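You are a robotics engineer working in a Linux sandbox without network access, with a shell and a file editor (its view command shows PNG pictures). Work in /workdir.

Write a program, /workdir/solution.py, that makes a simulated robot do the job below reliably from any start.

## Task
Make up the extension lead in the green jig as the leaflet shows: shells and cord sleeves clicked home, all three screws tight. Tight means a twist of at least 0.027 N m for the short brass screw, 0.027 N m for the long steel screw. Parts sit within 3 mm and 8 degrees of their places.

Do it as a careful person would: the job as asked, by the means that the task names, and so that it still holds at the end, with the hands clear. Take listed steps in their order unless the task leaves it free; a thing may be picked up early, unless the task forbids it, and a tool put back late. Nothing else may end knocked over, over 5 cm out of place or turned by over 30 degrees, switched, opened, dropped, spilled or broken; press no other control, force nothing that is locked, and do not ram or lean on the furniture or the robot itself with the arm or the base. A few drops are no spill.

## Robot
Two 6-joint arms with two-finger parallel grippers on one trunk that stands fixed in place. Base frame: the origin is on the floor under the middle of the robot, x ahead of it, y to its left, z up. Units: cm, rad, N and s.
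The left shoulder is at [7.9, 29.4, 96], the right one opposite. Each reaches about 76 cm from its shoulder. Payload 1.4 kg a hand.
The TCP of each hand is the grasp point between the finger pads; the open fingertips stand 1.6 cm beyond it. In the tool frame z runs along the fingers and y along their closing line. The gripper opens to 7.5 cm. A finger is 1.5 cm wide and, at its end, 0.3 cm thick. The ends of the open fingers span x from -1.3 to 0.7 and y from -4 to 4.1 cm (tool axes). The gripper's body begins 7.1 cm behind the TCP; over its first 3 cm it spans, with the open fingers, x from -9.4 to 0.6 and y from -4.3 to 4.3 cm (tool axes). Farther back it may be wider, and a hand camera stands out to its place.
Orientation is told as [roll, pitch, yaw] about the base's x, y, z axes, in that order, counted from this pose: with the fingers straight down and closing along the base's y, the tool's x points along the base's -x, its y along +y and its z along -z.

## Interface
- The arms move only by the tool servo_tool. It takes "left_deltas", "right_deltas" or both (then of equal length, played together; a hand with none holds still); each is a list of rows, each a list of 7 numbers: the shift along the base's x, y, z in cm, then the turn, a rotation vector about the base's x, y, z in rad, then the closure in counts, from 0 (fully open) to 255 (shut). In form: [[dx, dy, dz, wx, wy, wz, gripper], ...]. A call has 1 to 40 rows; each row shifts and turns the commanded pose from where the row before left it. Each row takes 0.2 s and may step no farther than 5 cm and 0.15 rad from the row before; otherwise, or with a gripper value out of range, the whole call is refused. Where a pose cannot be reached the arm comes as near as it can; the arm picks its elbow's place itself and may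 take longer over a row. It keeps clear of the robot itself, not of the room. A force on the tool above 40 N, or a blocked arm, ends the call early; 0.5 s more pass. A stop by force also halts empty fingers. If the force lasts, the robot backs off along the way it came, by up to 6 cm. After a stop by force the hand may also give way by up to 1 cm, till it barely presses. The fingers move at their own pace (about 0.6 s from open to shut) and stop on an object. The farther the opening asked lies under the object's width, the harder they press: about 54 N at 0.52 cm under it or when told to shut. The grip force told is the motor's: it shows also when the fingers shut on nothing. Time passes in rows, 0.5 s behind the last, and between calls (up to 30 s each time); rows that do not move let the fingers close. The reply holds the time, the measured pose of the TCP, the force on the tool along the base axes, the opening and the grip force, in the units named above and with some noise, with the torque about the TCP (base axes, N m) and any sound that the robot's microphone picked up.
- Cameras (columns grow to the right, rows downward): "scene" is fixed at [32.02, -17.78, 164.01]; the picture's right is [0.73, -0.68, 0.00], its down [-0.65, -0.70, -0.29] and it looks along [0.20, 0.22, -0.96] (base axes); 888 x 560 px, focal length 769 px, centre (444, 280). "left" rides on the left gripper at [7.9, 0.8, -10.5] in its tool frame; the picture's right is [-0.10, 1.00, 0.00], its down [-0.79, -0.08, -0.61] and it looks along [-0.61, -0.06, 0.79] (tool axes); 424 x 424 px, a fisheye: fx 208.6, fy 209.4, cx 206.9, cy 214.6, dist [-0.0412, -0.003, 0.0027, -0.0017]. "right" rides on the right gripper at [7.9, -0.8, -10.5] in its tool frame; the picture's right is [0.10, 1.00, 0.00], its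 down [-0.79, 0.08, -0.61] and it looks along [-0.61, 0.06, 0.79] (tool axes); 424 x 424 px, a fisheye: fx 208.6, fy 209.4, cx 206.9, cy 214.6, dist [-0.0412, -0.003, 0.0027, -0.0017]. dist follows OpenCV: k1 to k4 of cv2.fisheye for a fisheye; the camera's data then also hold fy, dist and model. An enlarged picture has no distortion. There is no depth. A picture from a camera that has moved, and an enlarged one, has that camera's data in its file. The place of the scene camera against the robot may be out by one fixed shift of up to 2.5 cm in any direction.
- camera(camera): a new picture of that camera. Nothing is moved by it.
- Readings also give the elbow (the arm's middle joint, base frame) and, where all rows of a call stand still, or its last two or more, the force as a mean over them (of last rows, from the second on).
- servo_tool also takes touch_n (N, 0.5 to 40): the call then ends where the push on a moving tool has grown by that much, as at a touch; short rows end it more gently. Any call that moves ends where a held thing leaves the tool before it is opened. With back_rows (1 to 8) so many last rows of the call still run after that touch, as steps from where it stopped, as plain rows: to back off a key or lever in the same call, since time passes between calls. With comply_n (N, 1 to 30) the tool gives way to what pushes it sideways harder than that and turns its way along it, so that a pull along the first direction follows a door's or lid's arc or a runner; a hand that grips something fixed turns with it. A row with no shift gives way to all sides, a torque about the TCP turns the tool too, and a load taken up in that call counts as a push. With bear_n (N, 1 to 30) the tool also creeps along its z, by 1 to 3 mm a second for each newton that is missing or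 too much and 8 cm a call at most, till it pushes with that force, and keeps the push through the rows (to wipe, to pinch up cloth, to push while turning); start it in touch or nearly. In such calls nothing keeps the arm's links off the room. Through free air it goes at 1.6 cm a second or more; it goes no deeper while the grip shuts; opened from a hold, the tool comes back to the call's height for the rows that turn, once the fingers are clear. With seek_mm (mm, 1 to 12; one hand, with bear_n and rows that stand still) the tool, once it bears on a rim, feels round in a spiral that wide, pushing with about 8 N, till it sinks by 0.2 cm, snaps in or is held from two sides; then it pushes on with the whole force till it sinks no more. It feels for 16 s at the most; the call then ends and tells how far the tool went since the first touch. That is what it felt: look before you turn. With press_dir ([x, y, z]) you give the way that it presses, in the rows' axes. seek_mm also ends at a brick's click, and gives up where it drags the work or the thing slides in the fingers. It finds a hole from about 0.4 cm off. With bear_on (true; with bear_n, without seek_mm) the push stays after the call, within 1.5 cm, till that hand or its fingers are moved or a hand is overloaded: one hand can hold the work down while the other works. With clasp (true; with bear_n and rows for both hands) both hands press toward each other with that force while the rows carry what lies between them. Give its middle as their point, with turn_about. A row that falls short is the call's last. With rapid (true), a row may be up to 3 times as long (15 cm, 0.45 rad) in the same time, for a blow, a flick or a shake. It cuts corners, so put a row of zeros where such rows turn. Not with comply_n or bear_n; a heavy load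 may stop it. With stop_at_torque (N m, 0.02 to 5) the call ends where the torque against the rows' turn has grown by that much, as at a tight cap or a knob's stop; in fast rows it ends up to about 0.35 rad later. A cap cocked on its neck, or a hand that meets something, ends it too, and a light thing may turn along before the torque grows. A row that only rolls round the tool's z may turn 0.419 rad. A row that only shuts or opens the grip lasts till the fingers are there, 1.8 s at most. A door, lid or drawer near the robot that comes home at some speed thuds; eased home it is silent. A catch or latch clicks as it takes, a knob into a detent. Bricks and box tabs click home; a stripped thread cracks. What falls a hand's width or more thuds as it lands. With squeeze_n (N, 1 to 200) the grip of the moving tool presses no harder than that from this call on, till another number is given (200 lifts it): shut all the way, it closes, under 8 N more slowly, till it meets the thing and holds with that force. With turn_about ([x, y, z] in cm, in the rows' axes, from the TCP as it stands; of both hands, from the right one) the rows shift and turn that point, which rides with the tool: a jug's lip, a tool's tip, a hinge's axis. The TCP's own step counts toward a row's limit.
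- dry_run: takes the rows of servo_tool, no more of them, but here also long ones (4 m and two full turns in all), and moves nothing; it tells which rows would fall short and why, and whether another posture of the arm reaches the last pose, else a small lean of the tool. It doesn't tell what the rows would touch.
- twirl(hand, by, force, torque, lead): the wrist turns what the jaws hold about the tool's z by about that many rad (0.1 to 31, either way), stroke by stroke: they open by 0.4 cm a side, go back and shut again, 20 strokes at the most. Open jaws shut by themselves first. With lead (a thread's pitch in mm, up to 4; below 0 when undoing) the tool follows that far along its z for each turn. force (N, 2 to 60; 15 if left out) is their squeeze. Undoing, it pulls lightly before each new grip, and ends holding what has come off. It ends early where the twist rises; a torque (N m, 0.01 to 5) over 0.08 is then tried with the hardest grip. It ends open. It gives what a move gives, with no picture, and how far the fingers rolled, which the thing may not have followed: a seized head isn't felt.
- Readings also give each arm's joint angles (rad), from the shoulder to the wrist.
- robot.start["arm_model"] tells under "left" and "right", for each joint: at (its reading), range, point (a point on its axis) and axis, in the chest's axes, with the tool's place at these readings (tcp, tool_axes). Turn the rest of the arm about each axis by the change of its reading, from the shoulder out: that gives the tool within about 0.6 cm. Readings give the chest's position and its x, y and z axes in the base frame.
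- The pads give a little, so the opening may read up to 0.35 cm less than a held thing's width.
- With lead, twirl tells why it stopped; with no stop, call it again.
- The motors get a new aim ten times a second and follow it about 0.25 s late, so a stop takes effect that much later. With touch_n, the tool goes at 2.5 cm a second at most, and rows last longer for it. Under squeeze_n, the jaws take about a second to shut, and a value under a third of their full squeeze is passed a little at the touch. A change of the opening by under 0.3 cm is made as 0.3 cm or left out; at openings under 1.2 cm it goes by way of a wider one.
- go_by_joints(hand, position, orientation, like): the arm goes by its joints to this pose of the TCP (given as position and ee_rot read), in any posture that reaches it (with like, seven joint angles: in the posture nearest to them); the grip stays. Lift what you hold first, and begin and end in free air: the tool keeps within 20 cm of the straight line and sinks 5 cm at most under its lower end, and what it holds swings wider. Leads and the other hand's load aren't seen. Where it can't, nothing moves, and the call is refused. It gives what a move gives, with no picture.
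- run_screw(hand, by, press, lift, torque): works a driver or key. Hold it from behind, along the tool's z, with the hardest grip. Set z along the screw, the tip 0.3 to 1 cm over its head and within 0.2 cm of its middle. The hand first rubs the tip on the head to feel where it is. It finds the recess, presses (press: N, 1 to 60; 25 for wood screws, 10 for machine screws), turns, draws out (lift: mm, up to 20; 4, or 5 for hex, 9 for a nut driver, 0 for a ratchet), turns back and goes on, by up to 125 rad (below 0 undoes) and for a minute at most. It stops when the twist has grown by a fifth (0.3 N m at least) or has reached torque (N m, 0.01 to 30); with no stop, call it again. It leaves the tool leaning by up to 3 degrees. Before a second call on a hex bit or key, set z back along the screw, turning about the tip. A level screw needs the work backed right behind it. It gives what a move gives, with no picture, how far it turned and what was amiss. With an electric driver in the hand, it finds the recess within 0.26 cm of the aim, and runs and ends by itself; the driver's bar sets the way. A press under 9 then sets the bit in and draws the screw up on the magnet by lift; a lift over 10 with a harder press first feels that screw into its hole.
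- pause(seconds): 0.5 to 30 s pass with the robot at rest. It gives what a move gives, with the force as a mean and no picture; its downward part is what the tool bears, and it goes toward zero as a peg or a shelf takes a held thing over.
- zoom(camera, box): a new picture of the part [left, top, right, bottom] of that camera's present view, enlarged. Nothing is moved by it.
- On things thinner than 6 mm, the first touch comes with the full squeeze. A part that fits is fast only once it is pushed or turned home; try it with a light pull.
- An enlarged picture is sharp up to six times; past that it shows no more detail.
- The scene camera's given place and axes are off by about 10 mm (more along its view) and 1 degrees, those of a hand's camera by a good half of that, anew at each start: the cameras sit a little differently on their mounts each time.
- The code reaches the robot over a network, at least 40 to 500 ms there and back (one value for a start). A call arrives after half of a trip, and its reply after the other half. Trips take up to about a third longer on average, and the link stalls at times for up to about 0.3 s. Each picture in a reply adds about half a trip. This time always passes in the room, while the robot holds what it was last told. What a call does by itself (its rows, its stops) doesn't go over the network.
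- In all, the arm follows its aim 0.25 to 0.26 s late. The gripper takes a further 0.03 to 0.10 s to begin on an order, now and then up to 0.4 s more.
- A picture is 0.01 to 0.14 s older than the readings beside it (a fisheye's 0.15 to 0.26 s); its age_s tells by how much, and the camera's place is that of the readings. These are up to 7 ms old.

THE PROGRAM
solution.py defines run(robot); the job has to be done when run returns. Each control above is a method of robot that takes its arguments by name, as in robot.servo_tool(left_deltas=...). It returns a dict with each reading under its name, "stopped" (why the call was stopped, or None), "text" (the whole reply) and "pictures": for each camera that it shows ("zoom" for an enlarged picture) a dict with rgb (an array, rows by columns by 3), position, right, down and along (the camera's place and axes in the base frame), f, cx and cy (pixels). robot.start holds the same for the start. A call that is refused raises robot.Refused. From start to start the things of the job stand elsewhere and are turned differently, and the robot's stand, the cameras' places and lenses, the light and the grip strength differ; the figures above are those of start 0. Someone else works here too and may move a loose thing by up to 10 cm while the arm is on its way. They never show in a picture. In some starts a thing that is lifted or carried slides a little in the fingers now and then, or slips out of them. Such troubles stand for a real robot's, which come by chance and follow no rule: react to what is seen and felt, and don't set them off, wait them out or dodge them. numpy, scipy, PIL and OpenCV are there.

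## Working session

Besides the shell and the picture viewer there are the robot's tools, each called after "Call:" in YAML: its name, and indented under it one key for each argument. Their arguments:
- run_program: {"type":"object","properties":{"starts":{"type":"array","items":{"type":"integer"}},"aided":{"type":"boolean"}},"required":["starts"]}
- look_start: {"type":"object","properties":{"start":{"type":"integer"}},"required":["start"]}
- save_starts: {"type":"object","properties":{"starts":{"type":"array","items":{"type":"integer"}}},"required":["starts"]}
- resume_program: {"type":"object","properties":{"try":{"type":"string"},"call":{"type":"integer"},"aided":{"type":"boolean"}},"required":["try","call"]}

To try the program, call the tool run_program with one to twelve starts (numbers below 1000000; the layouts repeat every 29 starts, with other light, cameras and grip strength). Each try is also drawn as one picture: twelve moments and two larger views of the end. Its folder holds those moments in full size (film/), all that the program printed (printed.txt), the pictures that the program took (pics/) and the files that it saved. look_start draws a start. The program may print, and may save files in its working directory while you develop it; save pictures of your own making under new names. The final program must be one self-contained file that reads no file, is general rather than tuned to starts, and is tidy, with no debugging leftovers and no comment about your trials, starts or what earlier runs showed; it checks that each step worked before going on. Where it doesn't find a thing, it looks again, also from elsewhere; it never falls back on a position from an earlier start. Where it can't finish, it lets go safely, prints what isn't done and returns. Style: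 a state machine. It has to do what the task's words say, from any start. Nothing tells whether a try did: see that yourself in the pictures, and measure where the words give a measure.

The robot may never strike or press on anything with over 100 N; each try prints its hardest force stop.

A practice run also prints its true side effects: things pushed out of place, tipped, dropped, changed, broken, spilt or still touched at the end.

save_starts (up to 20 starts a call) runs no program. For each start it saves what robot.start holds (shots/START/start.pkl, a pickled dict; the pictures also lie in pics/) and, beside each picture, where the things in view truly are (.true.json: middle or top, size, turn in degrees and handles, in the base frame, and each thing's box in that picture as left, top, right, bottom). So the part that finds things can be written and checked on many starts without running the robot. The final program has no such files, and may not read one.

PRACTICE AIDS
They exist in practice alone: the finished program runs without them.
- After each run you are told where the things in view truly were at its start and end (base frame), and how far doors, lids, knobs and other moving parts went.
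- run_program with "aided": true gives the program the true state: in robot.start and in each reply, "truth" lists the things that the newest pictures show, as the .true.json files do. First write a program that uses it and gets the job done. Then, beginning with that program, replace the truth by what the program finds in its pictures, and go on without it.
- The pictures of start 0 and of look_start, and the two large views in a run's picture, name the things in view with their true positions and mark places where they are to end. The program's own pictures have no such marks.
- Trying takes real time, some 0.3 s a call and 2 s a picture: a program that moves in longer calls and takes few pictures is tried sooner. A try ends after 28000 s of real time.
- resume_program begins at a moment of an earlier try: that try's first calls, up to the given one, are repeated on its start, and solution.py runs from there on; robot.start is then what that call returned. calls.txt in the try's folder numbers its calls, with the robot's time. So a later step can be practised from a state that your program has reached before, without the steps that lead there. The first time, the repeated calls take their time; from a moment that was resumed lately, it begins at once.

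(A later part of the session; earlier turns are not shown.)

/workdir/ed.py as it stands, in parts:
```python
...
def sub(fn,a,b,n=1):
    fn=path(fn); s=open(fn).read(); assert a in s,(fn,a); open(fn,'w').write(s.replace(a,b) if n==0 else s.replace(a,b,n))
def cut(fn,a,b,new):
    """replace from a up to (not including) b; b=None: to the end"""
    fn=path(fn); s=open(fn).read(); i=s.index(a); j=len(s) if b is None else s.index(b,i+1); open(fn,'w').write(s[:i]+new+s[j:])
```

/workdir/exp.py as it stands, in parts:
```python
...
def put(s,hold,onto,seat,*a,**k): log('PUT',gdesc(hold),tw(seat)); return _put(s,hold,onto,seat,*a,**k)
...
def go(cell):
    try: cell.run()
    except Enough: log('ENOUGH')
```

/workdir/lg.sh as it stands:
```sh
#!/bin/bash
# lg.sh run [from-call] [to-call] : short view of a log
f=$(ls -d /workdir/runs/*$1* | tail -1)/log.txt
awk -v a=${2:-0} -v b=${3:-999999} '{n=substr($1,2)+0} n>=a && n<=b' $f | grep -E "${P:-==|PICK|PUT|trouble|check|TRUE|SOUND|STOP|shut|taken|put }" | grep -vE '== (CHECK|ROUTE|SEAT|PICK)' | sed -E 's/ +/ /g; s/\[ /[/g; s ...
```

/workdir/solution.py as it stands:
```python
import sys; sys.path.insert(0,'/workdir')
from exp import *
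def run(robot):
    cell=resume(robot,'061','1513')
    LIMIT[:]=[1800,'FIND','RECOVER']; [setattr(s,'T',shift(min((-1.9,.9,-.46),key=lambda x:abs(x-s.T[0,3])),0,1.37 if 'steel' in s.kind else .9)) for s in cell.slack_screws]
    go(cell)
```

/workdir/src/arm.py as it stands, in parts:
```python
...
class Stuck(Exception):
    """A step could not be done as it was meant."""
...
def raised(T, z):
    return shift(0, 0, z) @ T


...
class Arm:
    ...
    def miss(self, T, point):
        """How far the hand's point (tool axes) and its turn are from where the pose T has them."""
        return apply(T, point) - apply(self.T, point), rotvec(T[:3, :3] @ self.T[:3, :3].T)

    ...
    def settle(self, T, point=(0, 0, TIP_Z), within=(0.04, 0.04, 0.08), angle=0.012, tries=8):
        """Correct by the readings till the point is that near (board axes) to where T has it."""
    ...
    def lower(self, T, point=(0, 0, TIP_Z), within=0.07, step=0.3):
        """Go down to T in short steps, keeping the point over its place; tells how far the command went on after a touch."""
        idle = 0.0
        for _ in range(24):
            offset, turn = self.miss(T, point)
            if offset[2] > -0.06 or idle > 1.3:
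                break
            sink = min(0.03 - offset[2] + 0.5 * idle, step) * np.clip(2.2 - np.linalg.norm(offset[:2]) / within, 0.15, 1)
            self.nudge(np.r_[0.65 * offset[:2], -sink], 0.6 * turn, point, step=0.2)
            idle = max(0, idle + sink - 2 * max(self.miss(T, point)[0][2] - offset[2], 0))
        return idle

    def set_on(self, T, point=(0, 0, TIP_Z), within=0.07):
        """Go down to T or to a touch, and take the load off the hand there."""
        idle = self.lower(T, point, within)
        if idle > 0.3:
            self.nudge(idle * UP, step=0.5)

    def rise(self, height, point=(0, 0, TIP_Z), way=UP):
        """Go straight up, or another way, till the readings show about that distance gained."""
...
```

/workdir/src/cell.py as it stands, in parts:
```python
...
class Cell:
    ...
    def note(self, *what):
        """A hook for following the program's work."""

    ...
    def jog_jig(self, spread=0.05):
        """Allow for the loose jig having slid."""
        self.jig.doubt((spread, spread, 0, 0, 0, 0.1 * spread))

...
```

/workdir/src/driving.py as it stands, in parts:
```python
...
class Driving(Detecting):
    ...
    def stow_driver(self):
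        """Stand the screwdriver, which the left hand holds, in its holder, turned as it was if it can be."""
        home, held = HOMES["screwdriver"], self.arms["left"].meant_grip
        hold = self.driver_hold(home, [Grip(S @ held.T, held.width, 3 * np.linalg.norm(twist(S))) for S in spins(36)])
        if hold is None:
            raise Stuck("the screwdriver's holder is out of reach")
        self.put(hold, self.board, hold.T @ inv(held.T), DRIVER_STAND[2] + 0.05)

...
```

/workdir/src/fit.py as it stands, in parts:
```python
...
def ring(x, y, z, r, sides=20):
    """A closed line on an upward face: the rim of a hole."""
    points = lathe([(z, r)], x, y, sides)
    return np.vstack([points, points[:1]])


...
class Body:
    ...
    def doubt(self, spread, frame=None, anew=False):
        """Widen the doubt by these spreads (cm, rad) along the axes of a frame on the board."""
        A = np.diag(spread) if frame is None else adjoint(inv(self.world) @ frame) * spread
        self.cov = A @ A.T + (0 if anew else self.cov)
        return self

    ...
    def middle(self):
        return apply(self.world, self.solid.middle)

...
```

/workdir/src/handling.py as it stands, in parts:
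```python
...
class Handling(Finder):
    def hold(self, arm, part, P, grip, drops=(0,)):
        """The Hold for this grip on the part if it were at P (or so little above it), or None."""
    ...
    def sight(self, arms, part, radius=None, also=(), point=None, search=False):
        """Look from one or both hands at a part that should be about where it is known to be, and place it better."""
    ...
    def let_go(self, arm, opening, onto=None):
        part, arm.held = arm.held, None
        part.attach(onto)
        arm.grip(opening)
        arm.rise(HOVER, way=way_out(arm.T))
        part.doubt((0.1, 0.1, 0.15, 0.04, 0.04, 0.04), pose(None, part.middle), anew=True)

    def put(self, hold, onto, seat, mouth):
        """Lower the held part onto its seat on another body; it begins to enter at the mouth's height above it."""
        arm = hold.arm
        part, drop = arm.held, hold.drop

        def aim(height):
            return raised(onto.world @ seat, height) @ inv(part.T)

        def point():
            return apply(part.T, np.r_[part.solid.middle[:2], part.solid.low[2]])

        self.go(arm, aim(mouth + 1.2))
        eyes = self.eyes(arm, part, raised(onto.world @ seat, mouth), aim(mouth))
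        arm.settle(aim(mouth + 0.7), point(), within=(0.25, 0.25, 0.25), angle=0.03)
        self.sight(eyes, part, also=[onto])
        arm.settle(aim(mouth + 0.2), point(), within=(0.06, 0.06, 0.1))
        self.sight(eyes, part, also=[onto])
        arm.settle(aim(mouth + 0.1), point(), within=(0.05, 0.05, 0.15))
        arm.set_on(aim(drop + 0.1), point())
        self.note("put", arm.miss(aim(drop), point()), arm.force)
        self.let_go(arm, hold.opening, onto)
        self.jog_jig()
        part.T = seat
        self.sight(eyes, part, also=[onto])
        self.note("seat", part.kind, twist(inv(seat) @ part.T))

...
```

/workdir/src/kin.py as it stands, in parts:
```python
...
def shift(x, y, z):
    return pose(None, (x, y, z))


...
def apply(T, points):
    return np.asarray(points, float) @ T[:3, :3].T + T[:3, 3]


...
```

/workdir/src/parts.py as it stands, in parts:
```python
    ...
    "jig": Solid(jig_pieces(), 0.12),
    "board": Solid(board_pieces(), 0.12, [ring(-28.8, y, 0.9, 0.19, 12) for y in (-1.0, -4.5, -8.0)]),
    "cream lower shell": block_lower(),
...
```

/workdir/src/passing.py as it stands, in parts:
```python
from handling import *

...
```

View /workdir/pics/a.png

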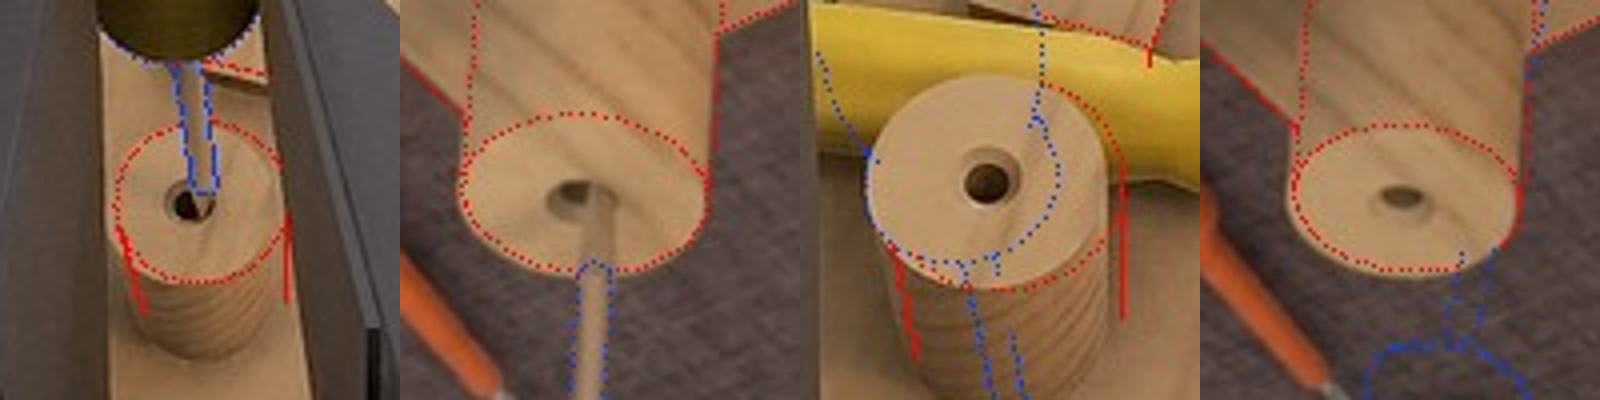

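```bash
cd /workdir; for f in runs/0[4-6]*/log.txt; do grep -h -E "\] (put|seat) " $f | sed -E 's/array//g; s/ +/ /g' | paste - - 2>/dev/null | sed -E "s|^|${f:5:10} |" | cut -c1-200; done | awk '{print}' | tail -60
```

```text
045_start0 [1030 1734s] put (([ 0.002, -0.037, -0.077]), ([ 0. , -0.001, 0.001])) [0.102 0.796 0.507]	[1034 1737s] seat screwdriver [ 0.069 0.154 0.086 0.014 -0.006 -0.004]
047_start0 [222 508s] put (([-0.041, 0.008, -0.068]), ([-0.002, 0.002, -0. ])) [-0.298 0.302 0.003]	[226 512s] seat cream lower shell [ 0.03 -0.007 0.004 -0.02 -0.002 0. ]
048_start0 [284 603s] put (([ 0.018, -0.088, -0.022]), ([-0.003, 0.001, -0.004])) [-3.719 -3.883 0.186]	[288 606s] seat white lower shell [ 0.027 0.059 0.03 -0.003 0.002 -0.002]
048_start0 [342 706s] put (([ 0.029, -0.056, -0.073]), ([-0.004, -0.001, 0.003])) [ 0.779 -1.136 1.18 ]	[346 710s] seat prong [-0.07 -0.084 -0.057 0.015 -0.056 -0.005]
048_start0 [391 798s] put (([-0.002, 0.111, -0.039]), ([0.004, 0.001, 0. ])) [-0.096 0.689 0.515]	[395 802s] seat prong [ 0.071 -0.053 -0.052 -0.003 -0.087 0.023]
048_start0 [437 883s] put (([-0.042, 0.037, -0.146]), ([-0.002, -0.003, 0.003])) [ 0.3 -0.308 0.596]	[441 887s] seat prong [-0.098 0.124 -0.088 0.01 0.065 -0.005]
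048_start0 [481 965s] put (([-0.001, 0.014, 0.058]), ([ 0.002, -0.001, 0.001])) [ 1.579 -1.925 0.364]	[485 969s] seat prong [ 0.065 0.017 -0.068 -0.009 -0.103 -0.005]
048_start0 [524 1055s] put (([-0.111, -0.02 , -0.105]), ([-0.002, 0.003, -0. ])) [-0.095 0.797 0.408]	[528 1059s] seat rail [ 0.004 -0.035 -0.043 -0.022 -0.001 0.007]
048_start0 [620 1251s] put (([-0.08 , -0.126, -0.06 ]), ([-0.004, -0.002, 0.002])) [-2.241 5.343 -0.899]	[624 1255s] seat rail [ 0.054 -0.001 0.031 0.039 -0.001 -0.001]
048_start0 [671 1325s] put (([ 0.085, -0.066, -0.142]), ([-0.003, -0.003, 0.002])) [ 0.451 -1.507 4.37 ]	[675 1328s] seat black sleeve [ 0.812 -0.641 -0.094 0.004 0.175 0.076]
049_start0 [665 1318s] put (([ 0.004, 0.044, -0.017]), ([-0.002, 0.003, 0.002])) [ 0.882 -1.42 0.474]	[691 1352s] seat black sleeve [ 0.2 0.013 -0.043 -0.027 -0.014 0.007]
050_start0 [666 1320s] put (([ 0.032, 0.034, -0.085]), ([-0.002, -0. , -0.001])) [ 0.89 -1.397 -0.525]	[670 1323s] seat black sleeve [-0.061 0.036 0.21 0.053 0.048 0.046]
050_start0 [738 1443s] put (([ 0.055, 0.001, -0.14 ]), ([ 0.005, -0.001, 0. ])) [ 0.897 -0.502 -0.305]	[742 1446s] seat white sleeve [-0.049 -0.028 0.275 -0.048 0.055 -0.01 ]
058_start0 [822 1597s] put (([ 0.032, 0.157, -0.296]), ([0.004, 0.001, 0.001])) [ 0.504 1. -0.191]	[826 1601s] seat cream upper shell [ 0.027 0.005 0.179 0.007 -0.004 0.003]
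058_start0 [896 1731s] put (([-0.008, -0.076, -0.214]), ([-0.002, -0.001, 0.002])) [ 1.002 -0.197 -0.498]	[900 1734s] seat white upper shell [-0.007 0.04 -0.097 0.01 0.012 0.002]
058_start0 [950 1828s] put (([ 0.07 , 0.036, -0.183]), ([ 0. , -0.007, -0. ])) [ 0.465 -1.004 3.678]	[954 1831s] seat white upper shell [ 0.023 -0.039 0.206 0.018 -0.031 -0.058]
058_start0 [1046 2034s] put (([ 0.038, -0.018, -0.142]), ([-0.001, 0.002, -0.001])) [-0.501 -1.607 0.886]	[1050 2038s] seat steel screw [ 0.059 -0.097 0.059 0.018 0.028 0.02 ]
058_start0 [1188 2349s] put (([ 0.013, 0.091, -0.044]), ([ 0.005, -0. , 0. ])) [-0.798 -0.91 1.194]	[1191 2353s] seat steel screw [ 0.068 0.036 0.196 -0.045 -0.01 -0.014]
058_start0 [1279 2541s] put (([-0.015, 0.079, -0.124]), ([ 0.006, 0.002, -0. ])) [-0.307 -0.605 0.283]	[1283 2544s] seat steel screw [ 0.066 -0.017 -0.226 -0.017 0.019 0.002]
059_start0 [804 1572s] put (([-0.022, 0.041, -0.15 ]), ([ 0.006, -0.004, 0.002])) [-1.011 -3.002 0.573]	[809 1577s] seat cream upper shell [ 0.001 0.02 0.176 0.012 -0. -0.003]
059_start0 [863 1691s] put (([ 0.133, -0.042, -0.136]), ([-0.002, -0.002, -0.001])) [ 1.75 -4.242 0.798]	[868 1696s] seat white upper shell [-0.013 0.02 0.233 0.014 0.006 -0.004]
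059_start0 [939 1868s] put (([ 0.073, -0.131, -0.081]), ([-0.005, 0.002, -0.003])) [ 0.607 1.899 -0.083]	[944 1873s] seat steel screw [ 0.066 -0.107 0.007 0.027 0.032 0.011]
059_start0 [1035 2085s] put (([-0.003, 0.137, -0.052]), ([ 0.002, -0. , -0.001])) [ 0.589 -0.814 0.284]	[1039 2089s] seat steel screw [ 0.089 -0.005 0.079 -0.018 0.055 0.003]
059_start0 [1114 2338s] put (([ 0.002, -0.023, -0.073]), ([ 0.001, -0.001, -0.003])) [-0.3 -0.301 0.198]	[1119 2344s] seat steel screw [-0.143 -0.063 0.126 0.022 0. 0.006]
059_start0 [1170 2448s] put (([ 0. , 0.05 , -0.022]), ([ 0.003, -0.002, -0.005])) [-2.002 -3.004 0.881]	[1174 2452s] seat steel screw [ 0.089 -0.026 0.007 0.017 -0.004 0.013]
060_start0 [1083 2224s] put (([ 0.045, -0.036, -0.004]), ([-0.001, -0.002, -0. ])) [ 0.699 -0.603 0.092]	[1087 2227s] seat steel screw [ 0.273 -0.134 0.254 0.019 -0.001 0.01 ]
060_start0 [1176 2433s] put (([0.012, 0.15 , 0.049]), ([ 0.011, 0.003, -0.001])) [-0.212 -0.814 0.68 ]	[1180 2436s] seat steel screw [-0.041 -0.016 -0.211 0.004 -0.019 -0.004]
061_start0 [1483 3026s] put (([-0.08 , 0.119, -0.401]), ([0.008, 0.003, 0.001])) [-0.18 2.192 0.45 ]	[1488 3031s] seat brass screw [-0.015 -0.059 0.038 -0.006 -0.008 0.006]
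068_start0 [2910 5545s] put (([-0.103, 0.623, -4.357]), ([0.03 , 0.008, 0.002])) [-1.006 3.694 0.441]	
```

```bash
cd /workdir; cat exp.py; cat rs.sh; cat ed.py
```

```text
from dev import *
TOP=Job
def resume(robot,run,name):
    cell=load(robot,glob.glob('/workdir/runs/*'+run+'*')[-1]+'/cp_%s.pkl'%name)
    for k,v in dict(berth=BERTH,grip=None,failed=None,jig_home=None,stowed=True).items(): cell.__dict__.setdefault(k,v)
    if not isinstance(getattr(cell,'last_seen',0),dict): cell.last_seen={}
    for p in cell.parts: p.__dict__.setdefault('turns',0.); p.__dict__.setdefault('snaps',0)
    if getattr(cell,'part',None) is not None and cell.todo and cell.state.name=='ROUTE': cell.route=Route(cell,cell.part,cell.goal())
    return cell
def truth(name):
    t=getattr(ROB[0],'last_truth',[]); t=t if isinstance(t,list) else t.get('things',[])
    return [x for x in t if name in x.get('name','')]
def views(cell,arm,point,radius,n=3,dist=15,free=(),rays=None):
    rays=rays or []; point=np.array(point,float)
    for k in range(n):
        c,T=cell.vantage(arm,point,dist,rays)
        if T is None: break
        cell.go(arm,T); rays.append(unit(point-arm.camera.world[:3,3])); cell.look(arm,point,radius,free)
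        for b in free: log(short(b),tw(b.T),np.sqrt(np.diag(b.cov)))
def gdesc(h): 
    T=h.T; return '%s tilt=%s x=%s open=%.2f cost=%.2f gT=%s w=%.2f drop=%.2f'%(h.arm.side,np.degrees(np.arcsin(T[2,:2])).round(0),T[:2,0].round(1),h.opening,h.cost,h.grip.T[:3,3].round(2),h.grip.width,h.drop)
_pick,_put=Handling.pick,Handling.put
def pick(s,part,hold,*a,**k): log('PICK',gdesc(hold),tw(part.world)); return _pick(s,part,hold,*a,**k)
def put(s,hold,onto,seat,*a,**k): log('PUT',gdesc(hold),tw(seat)); return _put(s,hold,onto,seat,*a,**k)
Handling.pick,Handling.put=pick,put
def truelog(cell):
    if cell.state.name in('CHECK','NEXT') and (cell.part is not None) and cell.part.kind!='screwdriver':
        J=truth('board'); 
        if not J: return
        Jx,Jy=J[0]['centre'][0],J[0]['centre'][1]+3; key=cell.part.kind.split(); key=key[0]+' cord' if 'sleeve' in key else cell.part.kind
        o=[np.array([-(t['centre'][1]-Jy),t['centre'][0]-Jx,t['centre'][2]-73,(t.get('yaw',0)+270)%360-180,t.get('tilt',0)]) for t in truth(key) if 'centre' in t]
        if o: log('TRUE',min(o,key=lambda v:np.linalg.norm(v[:3]-cell.part.middle)),'est',cell.part.middle.round(2))
HOOK[0]=truelog
def go(cell):
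    try: cell.run()
    except Enough: log('ENOUGH')
#!/bin/bash
# rs.sh run cp [extra python] : solution.py that resumes a checkpoint
cat > /workdir/solution.py <<X
import sys; sys.path.insert(0,'/workdir')
from exp import *
def run(robot):
    cell=resume(robot,'$1','$2')
    $3
    go(cell)
X
def path(fn):
    fn=fn if fn.endswith('.py') else fn+'.py'
    return '/workdir/'+(fn if '/' in fn or fn in('dev.py','exp.py','mock.py') else 'src/'+fn)
def sub(fn,a,b,n=1):
    fn=path(fn); s=open(fn).read(); assert a in s,(fn,a); open(fn,'w').write(s.replace(a,b) if n==0 else s.replace(a,b,n))
def cut(fn,a,b,new):
    """replace from a up to (not including) b; b=None: to the end"""
    fn=path(fn); s=open(fn).read(); i=s.index(a); j=len(s) if b is None else s.index(b,i+1); open(fn,'w').write(s[:i]+new+s[j:])
```

```bash
cd /workdir
python3 - <<'E'
from ed import *
sub('parts','[ring(-28.8, y, 0.9, 0.19, 12) for y in (-1.0, -4.5, -8.0)]),','[ring(-28.8, y, 0.9, 0.19, 12) for y in (-1.0, -4.5, -8.0)] + [ring(*DRIVER_STAND, 0.41, 16)]),')
cut('handling','    def put(self','        self.let_go(arm, hold.opening, onto)','''    def put(self, hold, onto, seat, mouth, tries=4):
        """Lower the held part onto its seat on another body; it begins to enter at the mouth's height above it."""
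        arm = hold.arm
        part, drop = arm.held, hold.drop

        def aim(height):
            return raised(onto.world @ seat, height) @ inv(part.T)

        def point():
            return apply(part.T, np.r_[part.solid.middle[:2], part.solid.low[2]])

        self.go(arm, aim(mouth + 1.2))
        eyes = self.eyes(arm, part, raised(onto.world @ seat, mouth), aim(mouth))
        arm.settle(aim(mouth + 0.7), point(), within=(0.25, 0.25, 0.25), angle=0.03)
        self.sight(eyes, part, also=[onto])
        for _ in range(tries):
            arm.settle(aim(mouth + 0.2), point(), within=(0.06, 0.06, 0.1))
            self.sight(eyes, part, also=[onto])
            arm.settle(aim(mouth + 0.1), point(), within=(0.05, 0.05, 0.15))
            arm.set_on(aim(drop + 0.1), point())
            self.note("put", arm.miss(aim(drop), point()), arm.force)
            if arm.miss(aim(drop), point())[0][2] > -0.65:
                break
            arm.rise(0.6, point())
            part.doubt((0.02, 0.01, 0.02, 0.01, 0.04, 0.01), arm.T @ shift(0, 0, 1))
            self.jog_jig()
        else:
            raise Stuck("the %s does not go in" % part.kind)
''')
sub('arm','for _ in range(24):\n            offset, turn = self.miss(T, point)\n            if offset[2] > -0.06','for _ in range(20 + int(-5 * self.miss(T, point)[0][2])):\n            offset, turn = self.miss(T, point)\n            if offset[2] > -0.06')
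sub('driving','DRIVER_STAND[2] + 0.05)','DRIVER_STAND[2] + 0.25, 12)')
E
./rs.sh 068 2854 "LIMIT[:]=[700,'FIND','RECOVER']"
```

```text
(no output)
```

Call:
resume_program:
  try: "068_start0"
  call: 2854
  aided: true

```text
start 0: the program ran to its end; ended at 5449 s after 0 calls; force stops 0; side effects: el driver is still touched; picture: runs/069_start0/film.png
truly, at the start (base frame, cm): brass prong middle [51.5, 6.3, 73.3], turned 98.0 degrees; brass contact rail middle [49.3, 27.2, 72.2], turned 156.0 degrees; brass prong middle [46.6, 7.3, 73.3], turned 139.0 degrees; brass contact rail middle [48.4, 12.8, 73.5], turned 2.0 degrees; white lower shell middle [60.8, 4.5, 74.0], turned -90.0 degrees; cream lower shell middle [61.0, 13.5, 74.0], turned -90.0 degrees; white upper shell middle [54.6, 4.5, 74.0], turned -90.0 degrees; cream upper shell middle [54.3, 13.5, 73.6], turned -90.0 degrees; white cord sleeve middle [57.0, -21.1, 74.0], turned -90.0 degrees; black cord sleeve middle [51.2, -21.6, 74.0], turned -90.0 degrees; long steel screw middle [55.1, 21.5, 73.2], turned 63.0 degrees; long steel screw middle [42.3, 21.3, 72.2], turned 157.0 degrees; yellow flat screwdriver middle [60.1, 21.8, 79.7], turned -90.0 degrees; green jig middle [53.8, -7.0, 74.4], turned -90.0 degrees; lead work board middle [53.8, -10.0, 74.6], turned -90.0 degrees; short grey cord middle [53.8, -34.6, 73.3]
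truly, at the end (base frame, cm): brass prong middle [53.7, -8.4, 75.0], turned -93.0 degrees; white lower shell middle [54.6, -10.6, 74.8], turned -91.0 degrees; cream lower shell middle [48.8, -8.2, 74.9], turned -92.0 degrees; white upper shell middle [54.6, -10.6, 75.5], turned -92.0 degrees; cream upper shell middle [48.8, -8.2, 75.9], turned -92.0 degrees; white cord sleeve middle [54.5, -12.0, 75.2], turned -93.0 degrees; black cord sleeve middle [48.7, -13.1, 75.3], turned -87.0 degrees; yellow flat screwdriver middle [54.0, -10.5, 83.1], turned 127.0 degrees; green jig middle [51.4, -8.3, 74.4], turned -92.0 degrees; lead work board middle [53.6, -10.1, 74.6], turned -91.0 degrees; short grey cord middle [52.5, -25.5, 73.6]; extension lead leaflet middle [77.5, -10.8, 84.4], turned -90.0 degrees; white plug middle [74.7, 15.0, 73.7], turned 85.0 degrees; white plug middle [72.8, 19.1, 73.3], turned -151.0 degrees; orange tester screwdriver middle [68.0, 25.1, 72.6], turned -12.0 degrees; white plug middle [78.5, 14.2, 73.7], turned -82.0 degrees
```

```bash
cd /workdir; ./lg.sh - 2854 | cut -c1-200 | tail -40
```

```text
ls: cannot access '/workdir/runs/*-*': No such file or directory
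awk: fatal: cannot open file `/log.txt' for reading: No such file or directory
```

```bash
cd /workdir; cat runs/069_start0/log.txt | cut -c1-300 | tail; cat runs/069_start0/printed.txt | tail; cat dev.py; cat lg.sh
```

```text
[2854 5449s] == STOW  real 1022 cpu 2
[2854 5449s] ENOUGH
"""development harness: logging, overlays, checkpoints"""
import os
os.environ['OMP_NUM_THREADS']='1'; os.environ['OPENBLAS_NUM_THREADS']='1'
import sys; sys.path.insert(0,'/workdir'); sys.path.insert(0,'/workdir/src')
from dbg import *
from job import *
cv2.setNumThreads(1)
class Enough(BaseException): pass
LIMIT=[1500]; HOOK=[None]; DUMP=[True]; LOG=None; N=[0]; ROB=[None]; T0=time.time()
def log(*a):
    global LOG
    if LOG is None: LOG=open('log.txt','w'); os.makedirs('dbg',exist_ok=True)
    print('[%d %.0fs]'%(ROB[0].calls if ROB[0] else 0,ROB[0].t if ROB[0] else 0),*[(np.round(x,3) if isinstance(x,(float,np.floating,np.ndarray)) else x) for x in a],file=LOG,flush=True)
class Proxy:
    def __init__(s,r,calls=0): s.r=r; s.start=r.start; s.calls=calls; s.t=0; s.Refused=r.Refused; s.truth={}; s.see(r.start); ROB[0]=s
    def see(s,r):
        s.t=r.get('time_s',s.t)
        if r.get('truth'): s.last_truth=r['truth']
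    def __getattr__(s,k):
        if k.startswith('__') or k in('r','last_truth'): raise AttributeError(k)
        def f(**a):
            r=getattr(s.r,k)(**a); s.calls+=1; s.see(r)
            if r.get('stopped'): log('STOPPED',r['stopped'])
            for l in r['text'].split('\n'):
                if 'sound' in l or 'heard' in l or 'click' in l or 'thud' in l or 'crack' in l: log('SOUND',l[:200])
            return r
        return f
def short(b): return getattr(b,'kind','f' if b.solid in FINGERS.values() else 'hand')
def note(self,what,*a):
    if len(a)>=2 and isinstance(a[1],Fit):
        arm,fit=a[:2]; N[0]+=1
        seen=list(dict.fromkeys(r[0] for r in fit.tally)); L=fit.lengths
        log(what,'#%d'%N[0],arm.side[0],'/'.join('%.2f'%fit.share(None,v[0]) for v in fit.views),'u2=%.0f'%(fit.u@fit.u),' '.join('%s:%.2f/%d(%.0f)'%(short(b).replace(' shell','').replace(' ','_'),fit.share(b),L(b)[1],fit.evidence(b)) for b in seen if b in fit.free[:2] or short(b) in ('jig','f')),'|',' '.join(short(b)[0]+':'+','.join('%.2f'%v if k<3 else '%.1f'%v for k,v in enumerate(tw(inv(s)@b.T))) for s,b in list(zip(fit.start,fit.free))[:3] if not any(b is v[0].camera for v in fit.views) and np.abs(tw(inv(s)@b.T)).max()>0 or what=='camera'),*a[2:])
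        if DUMP[0]:
            fr={}
            def frozen(b):
                if id(b) not in fr: fr[id(b)]=Body(b.world,b.solid); fr[id(b)].kind=short(b)
                return fr[id(b)]
            Pk(open('dbg/%04d.pkl'%N[0],'wb')).dump([(dict(rgb=sh.rgb,f=sh.f,cx=sh.c[0]+.5,cy=sh.c[1]+.5),sh.camera.world,[frozen(b) for b in seen_],[frozen(b) for b in scr if b.solid in SOLIDS.values() or b.solid in FINGERS.values()]) for sh,seen_,scr in fit.views])
        ims=[overlay(sh,seen,scr,label='#%d %s %.2f'%(N[0],what,fit.share())) for sh,seen,scr in fit.views]
        Image.fromarray(np.hstack(ims)).save('dbg/%04d.jpg'%N[0],quality=92)
    elif what=='state':
        log('==',a[0],self.todo[0].kind if self.todo else '','real %.0f cpu %.0f'%(time.time()-T0,time.process_time()))
        if a[0] in ('NEXT','PRESS','CHECK','FETCH','TIGHTEN','STOW','RECOVER','FIND','PICK','ROUTE'):
            r,h,self.route,self.how=self.route,self.how,None,None; save(self,'%d'%ROB[0].calls,False); self.route,self.how=r,h
        if HOOK[0]: HOOK[0](self)
        if time.time()-T0>LIMIT[0] or a[0] in LIMIT[1:] or a[0]=='NEXT' and self.wanted in LIMIT[1:]: raise Enough
    elif what=='closeups':
        N[0]+=1; log('closeups #%d'%N[0]); r,h,self.route,self.how=self.route,self.how,None,None; Pk(open('dbg/cu%04d.pkl'%N[0],'wb')).dump(((self,*a),0)); self.route,self.how=r,h
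    elif what!='travel': log(what,*a)
Cell.note=note
def snap(cell,point,half=74,name=''):
    """scene camera zoom near a board point, for my own eyes"""
    r=cell.robot; p=r.start['pictures'].get('scene') or getattr(cell,'scene',None) or r.camera(camera='scene')['pictures']['scene']; cell.scene=p
    d=apply(inv(cell.arms['right'].base),point)-p['position']; z=d@p['along']; u,v=p['f']*(d@p['right'])/z+p['cx'],p['f']*(d@p['down'])/z+p['cy']
    h=int(half*.63); u=int(np.clip(u,half,888-half)); v=int(np.clip(v,h,560-h)); N[0]+=1
    q=r.zoom(camera='scene',box=[u-half,v-h,u+half,v+h]); Image.fromarray(q['pictures']['zoom']['rgb']).save('dbg/%04d.jpg'%N[0],quality=92); log('snap #%d'%N[0],name); return q
def _getstate(s): d=dict(s.__dict__); d.pop('image'); return d
def _setstate(s,d): s.__dict__.update(d); s.image=cv2.GaussianBlur(s.rgb.astype(np.float32),(0,0),0.7)
Shot.__getstate__=_getstate; Shot.__setstate__=_setstate
class Pk(pickle.Pickler):
    def persistent_id(s,o):
        if isinstance(o,Proxy): return 'robot'
        if isinstance(o,Solid):
            for k,v in SOLIDS.items():
                if v is o: return 'S:'+k
            for k,v in FINGERS.items():
                if v is o: return 'F:%d'%k
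def save(obj,name,say=True):
    say and log('CHECKPOINT',name); Pk(open('cp_%s.pkl'%name,'wb')).dump((obj,ROB[0].calls))
def undump(fn):
    class U(pickle.Unpickler):
        def persistent_load(s,i): return SOLIDS[i[2:]] if i[0]=='S' else FINGERS[int(i[2:])]
    return [(Shot(p,Body(T)),seen,scr) for p,T,seen,scr in U(open(fn,'rb')).load()]
def load(robot,fn):
    px=Proxy(robot)
    class U(pickle.Unpickler):
        def persistent_load(s,i): return px if i=='robot' else SOLIDS[i[2:]] if i[0]=='S' else FINGERS[int(i[2:])]
    obj,px.calls=U(open(fn,'rb')).load(); return obj

TR=None
_send=Arm.send
def send(self,commands,**o):
    global TR
    if TR is None: TR=open('trace.txt','w')
    pt=(0,0,TIP_Z); c0,r0=apply(self.base@self.command,pt),apply(self.base@self.read,pt); q0=self.q; R0=self.read; C0=self.command
    try: res=_send(self,commands,**o)
    except Stuck as e: print(ROB[0].calls,self.side[0],'EXC',e,self.q.round(2),file=TR,flush=True); raise
    c1,r1=apply(self.base@self.command,pt),apply(self.base@self.read,pt); f=lambda v,n=2:' '.join('%*.*f'%(n+4,n,x) for x in v)
    qc=inverse(self.side,self.command); qc=self.q if qc is None else qc
    print('%d %s n%-2d cmd %s | got %s | lag %s | F %s | qlag %s | at %s w%.2f'%(ROB[0].calls,self.side[0],len(commands),f(c1-c0),f(r1-r0),f(c1-r1),f(self.force,1),f(np.degrees(qc-self.q)),f(apply(self.T,pt)),self.width),o or '',res or '',file=TR,flush=True)
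    return res
Arm.send=send
#!/bin/bash
# lg.sh run [from-call] [to-call] : short view of a log
f=$(ls -d /workdir/runs/*$1* | tail -1)/log.txt
awk -v a=${2:-0} -v b=${3:-999999} '{n=substr($1,2)+0} n>=a && n<=b' $f | grep -E "${P:-==|PICK|PUT|trouble|check|TRUE|SOUND|STOP|shut|taken|put }" | grep -vE '== (CHECK|ROUTE|SEAT|PICK)' | sed -E 's/ +/ /g; s/\[ /[/g; s/ [0-9]+s\]/]/' | cut -c1-${W:-150}
```

```bash
cd /workdir; python3 - <<'E'
from ed import *
sub('exp.py',"def go(cell):\n","def go(cell):\n    import dev; dev.T0=time.time()\n")
E
./rs.sh 068 2854 "LIMIT[:]=[700,'FIND','RECOVER']"
```

```text
(no output)
```

Call:
resume_program:
  try: "068_start0"
  call: 2854
  aided: true

```text
start 0: the program ran to its end; ended at 5695 s after 149 calls; force stops 0; side effects: none; picture: runs/070_start0/film.png
truly, at the start (base frame, cm): brass prong middle [51.5, 6.3, 73.3], turned 98.0 degrees; brass contact rail middle [49.3, 27.2, 72.2], turned 156.0 degrees; brass prong middle [46.6, 7.3, 73.3], turned 139.0 degrees; brass contact rail middle [48.4, 12.8, 73.5], turned 2.0 degrees; white lower shell middle [60.8, 4.5, 74.0], turned -90.0 degrees; cream lower shell middle [61.0, 13.5, 74.0], turned -90.0 degrees; white upper shell middle [54.6, 4.5, 74.0], turned -90.0 degrees; cream upper shell middle [54.3, 13.5, 73.6], turned -90.0 degrees; white cord sleeve middle [57.0, -21.1, 74.0], turned -90.0 degrees; black cord sleeve middle [51.2, -21.6, 74.0], turned -90.0 degrees; long steel screw middle [55.1, 21.5, 73.2], turned 63.0 degrees; long steel screw middle [42.3, 21.3, 72.2], turned 157.0 degrees; yellow flat screwdriver middle [60.1, 21.8, 79.7], turned -90.0 degrees; green jig middle [53.8, -7.0, 74.4], turned -90.0 degrees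; lead work board middle [53.8, -10.0, 74.6], turned -90.0 degrees; short grey cord middle [53.8, -34.6, 73.3]
truly, at the end (base frame, cm): brass prong middle [55.8, -7.4, 75.0], turned -93.0 degrees; brass prong middle [57.6, -7.5, 75.0], turned -91.0 degrees; white lower shell middle [56.7, -9.7, 74.8], turned -91.0 degrees; cream lower shell middle [50.9, -7.4, 74.9], turned -91.0 degrees; white upper shell middle [56.7, -9.7, 75.5], turned -91.0 degrees; cream upper shell middle [50.9, -7.4, 75.9], turned -91.0 degrees; white cord sleeve middle [56.7, -11.0, 75.2], turned -93.0 degrees; black cord sleeve middle [50.9, -12.2, 75.3], turned -87.0 degrees; short brass screw middle [56.7, -9.3, 75.3], turned 137.0 degrees; long steel screw middle [50.9, -8.3, 75.6], turned -24.0 degrees; long steel screw middle [51.0, -5.5, 75.6], turned -156.0 degrees; short grey cord middle [53.4, -25.2, 73.6]; yellow flat screwdriver middle [60.2, 21.6, 79.7], turned -55.0 degrees; lead work board middle [53.6, -10.0, 74.6], turned -90.0 degrees; green jig middle [53.5, -7.4, 74.4], turned -91.0 degrees; extension cord middle [48.2, 53.2, 67.3]
The extension lead is made up.
```

```bash
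cd /workdir; W=200 P='==|PICK|PUT|trouble|check|TRUE|SOUND|STOP|shut|taken|put |seat' ./lg.sh 070 2854 | tail -40; cat runs/070*/printed.txt
```

```text
[2854] == STOW real 0 cpu 2
[2877] taken [-0. 0.034 0.073 0.003 -0.002 0.001] 1.9 1.9 21.2
[2879] PUT left tilt=[70. 0.] x=[0.3 0.1] open=4.00 cost=0.18 gT=[-0.67 -0.25 7.77] w=1.90 drop=0.10 [-28.8 6.3 0. 0. 0. 0. ]
[2911] put (array([-0.141, 0.471, -4.265]), array([0.015, 0.005, 0.003])) [-0.401 1.189 0.913]
[2966] put (array([0.026, -0.03 , -0.03 ]), array([0.003, 0.002, 0.002])) [-0.303 2.976 2.133]
[2970] seat screwdriver [-0.097 0.269 0.061 0.041 0.019 0.011]
[2970] == NEXT real 119 cpu 21
[2970] == RESTORE real 119 cpu 21
[2989] shut [-0.012 0.004 0.132 -0.003 -0. -0.004] 4.55 4.6 54.0
[3001] == NEXT real 158 cpu 33
[3001] == FINISH real 158 cpu 33
The extension lead is made up.
```

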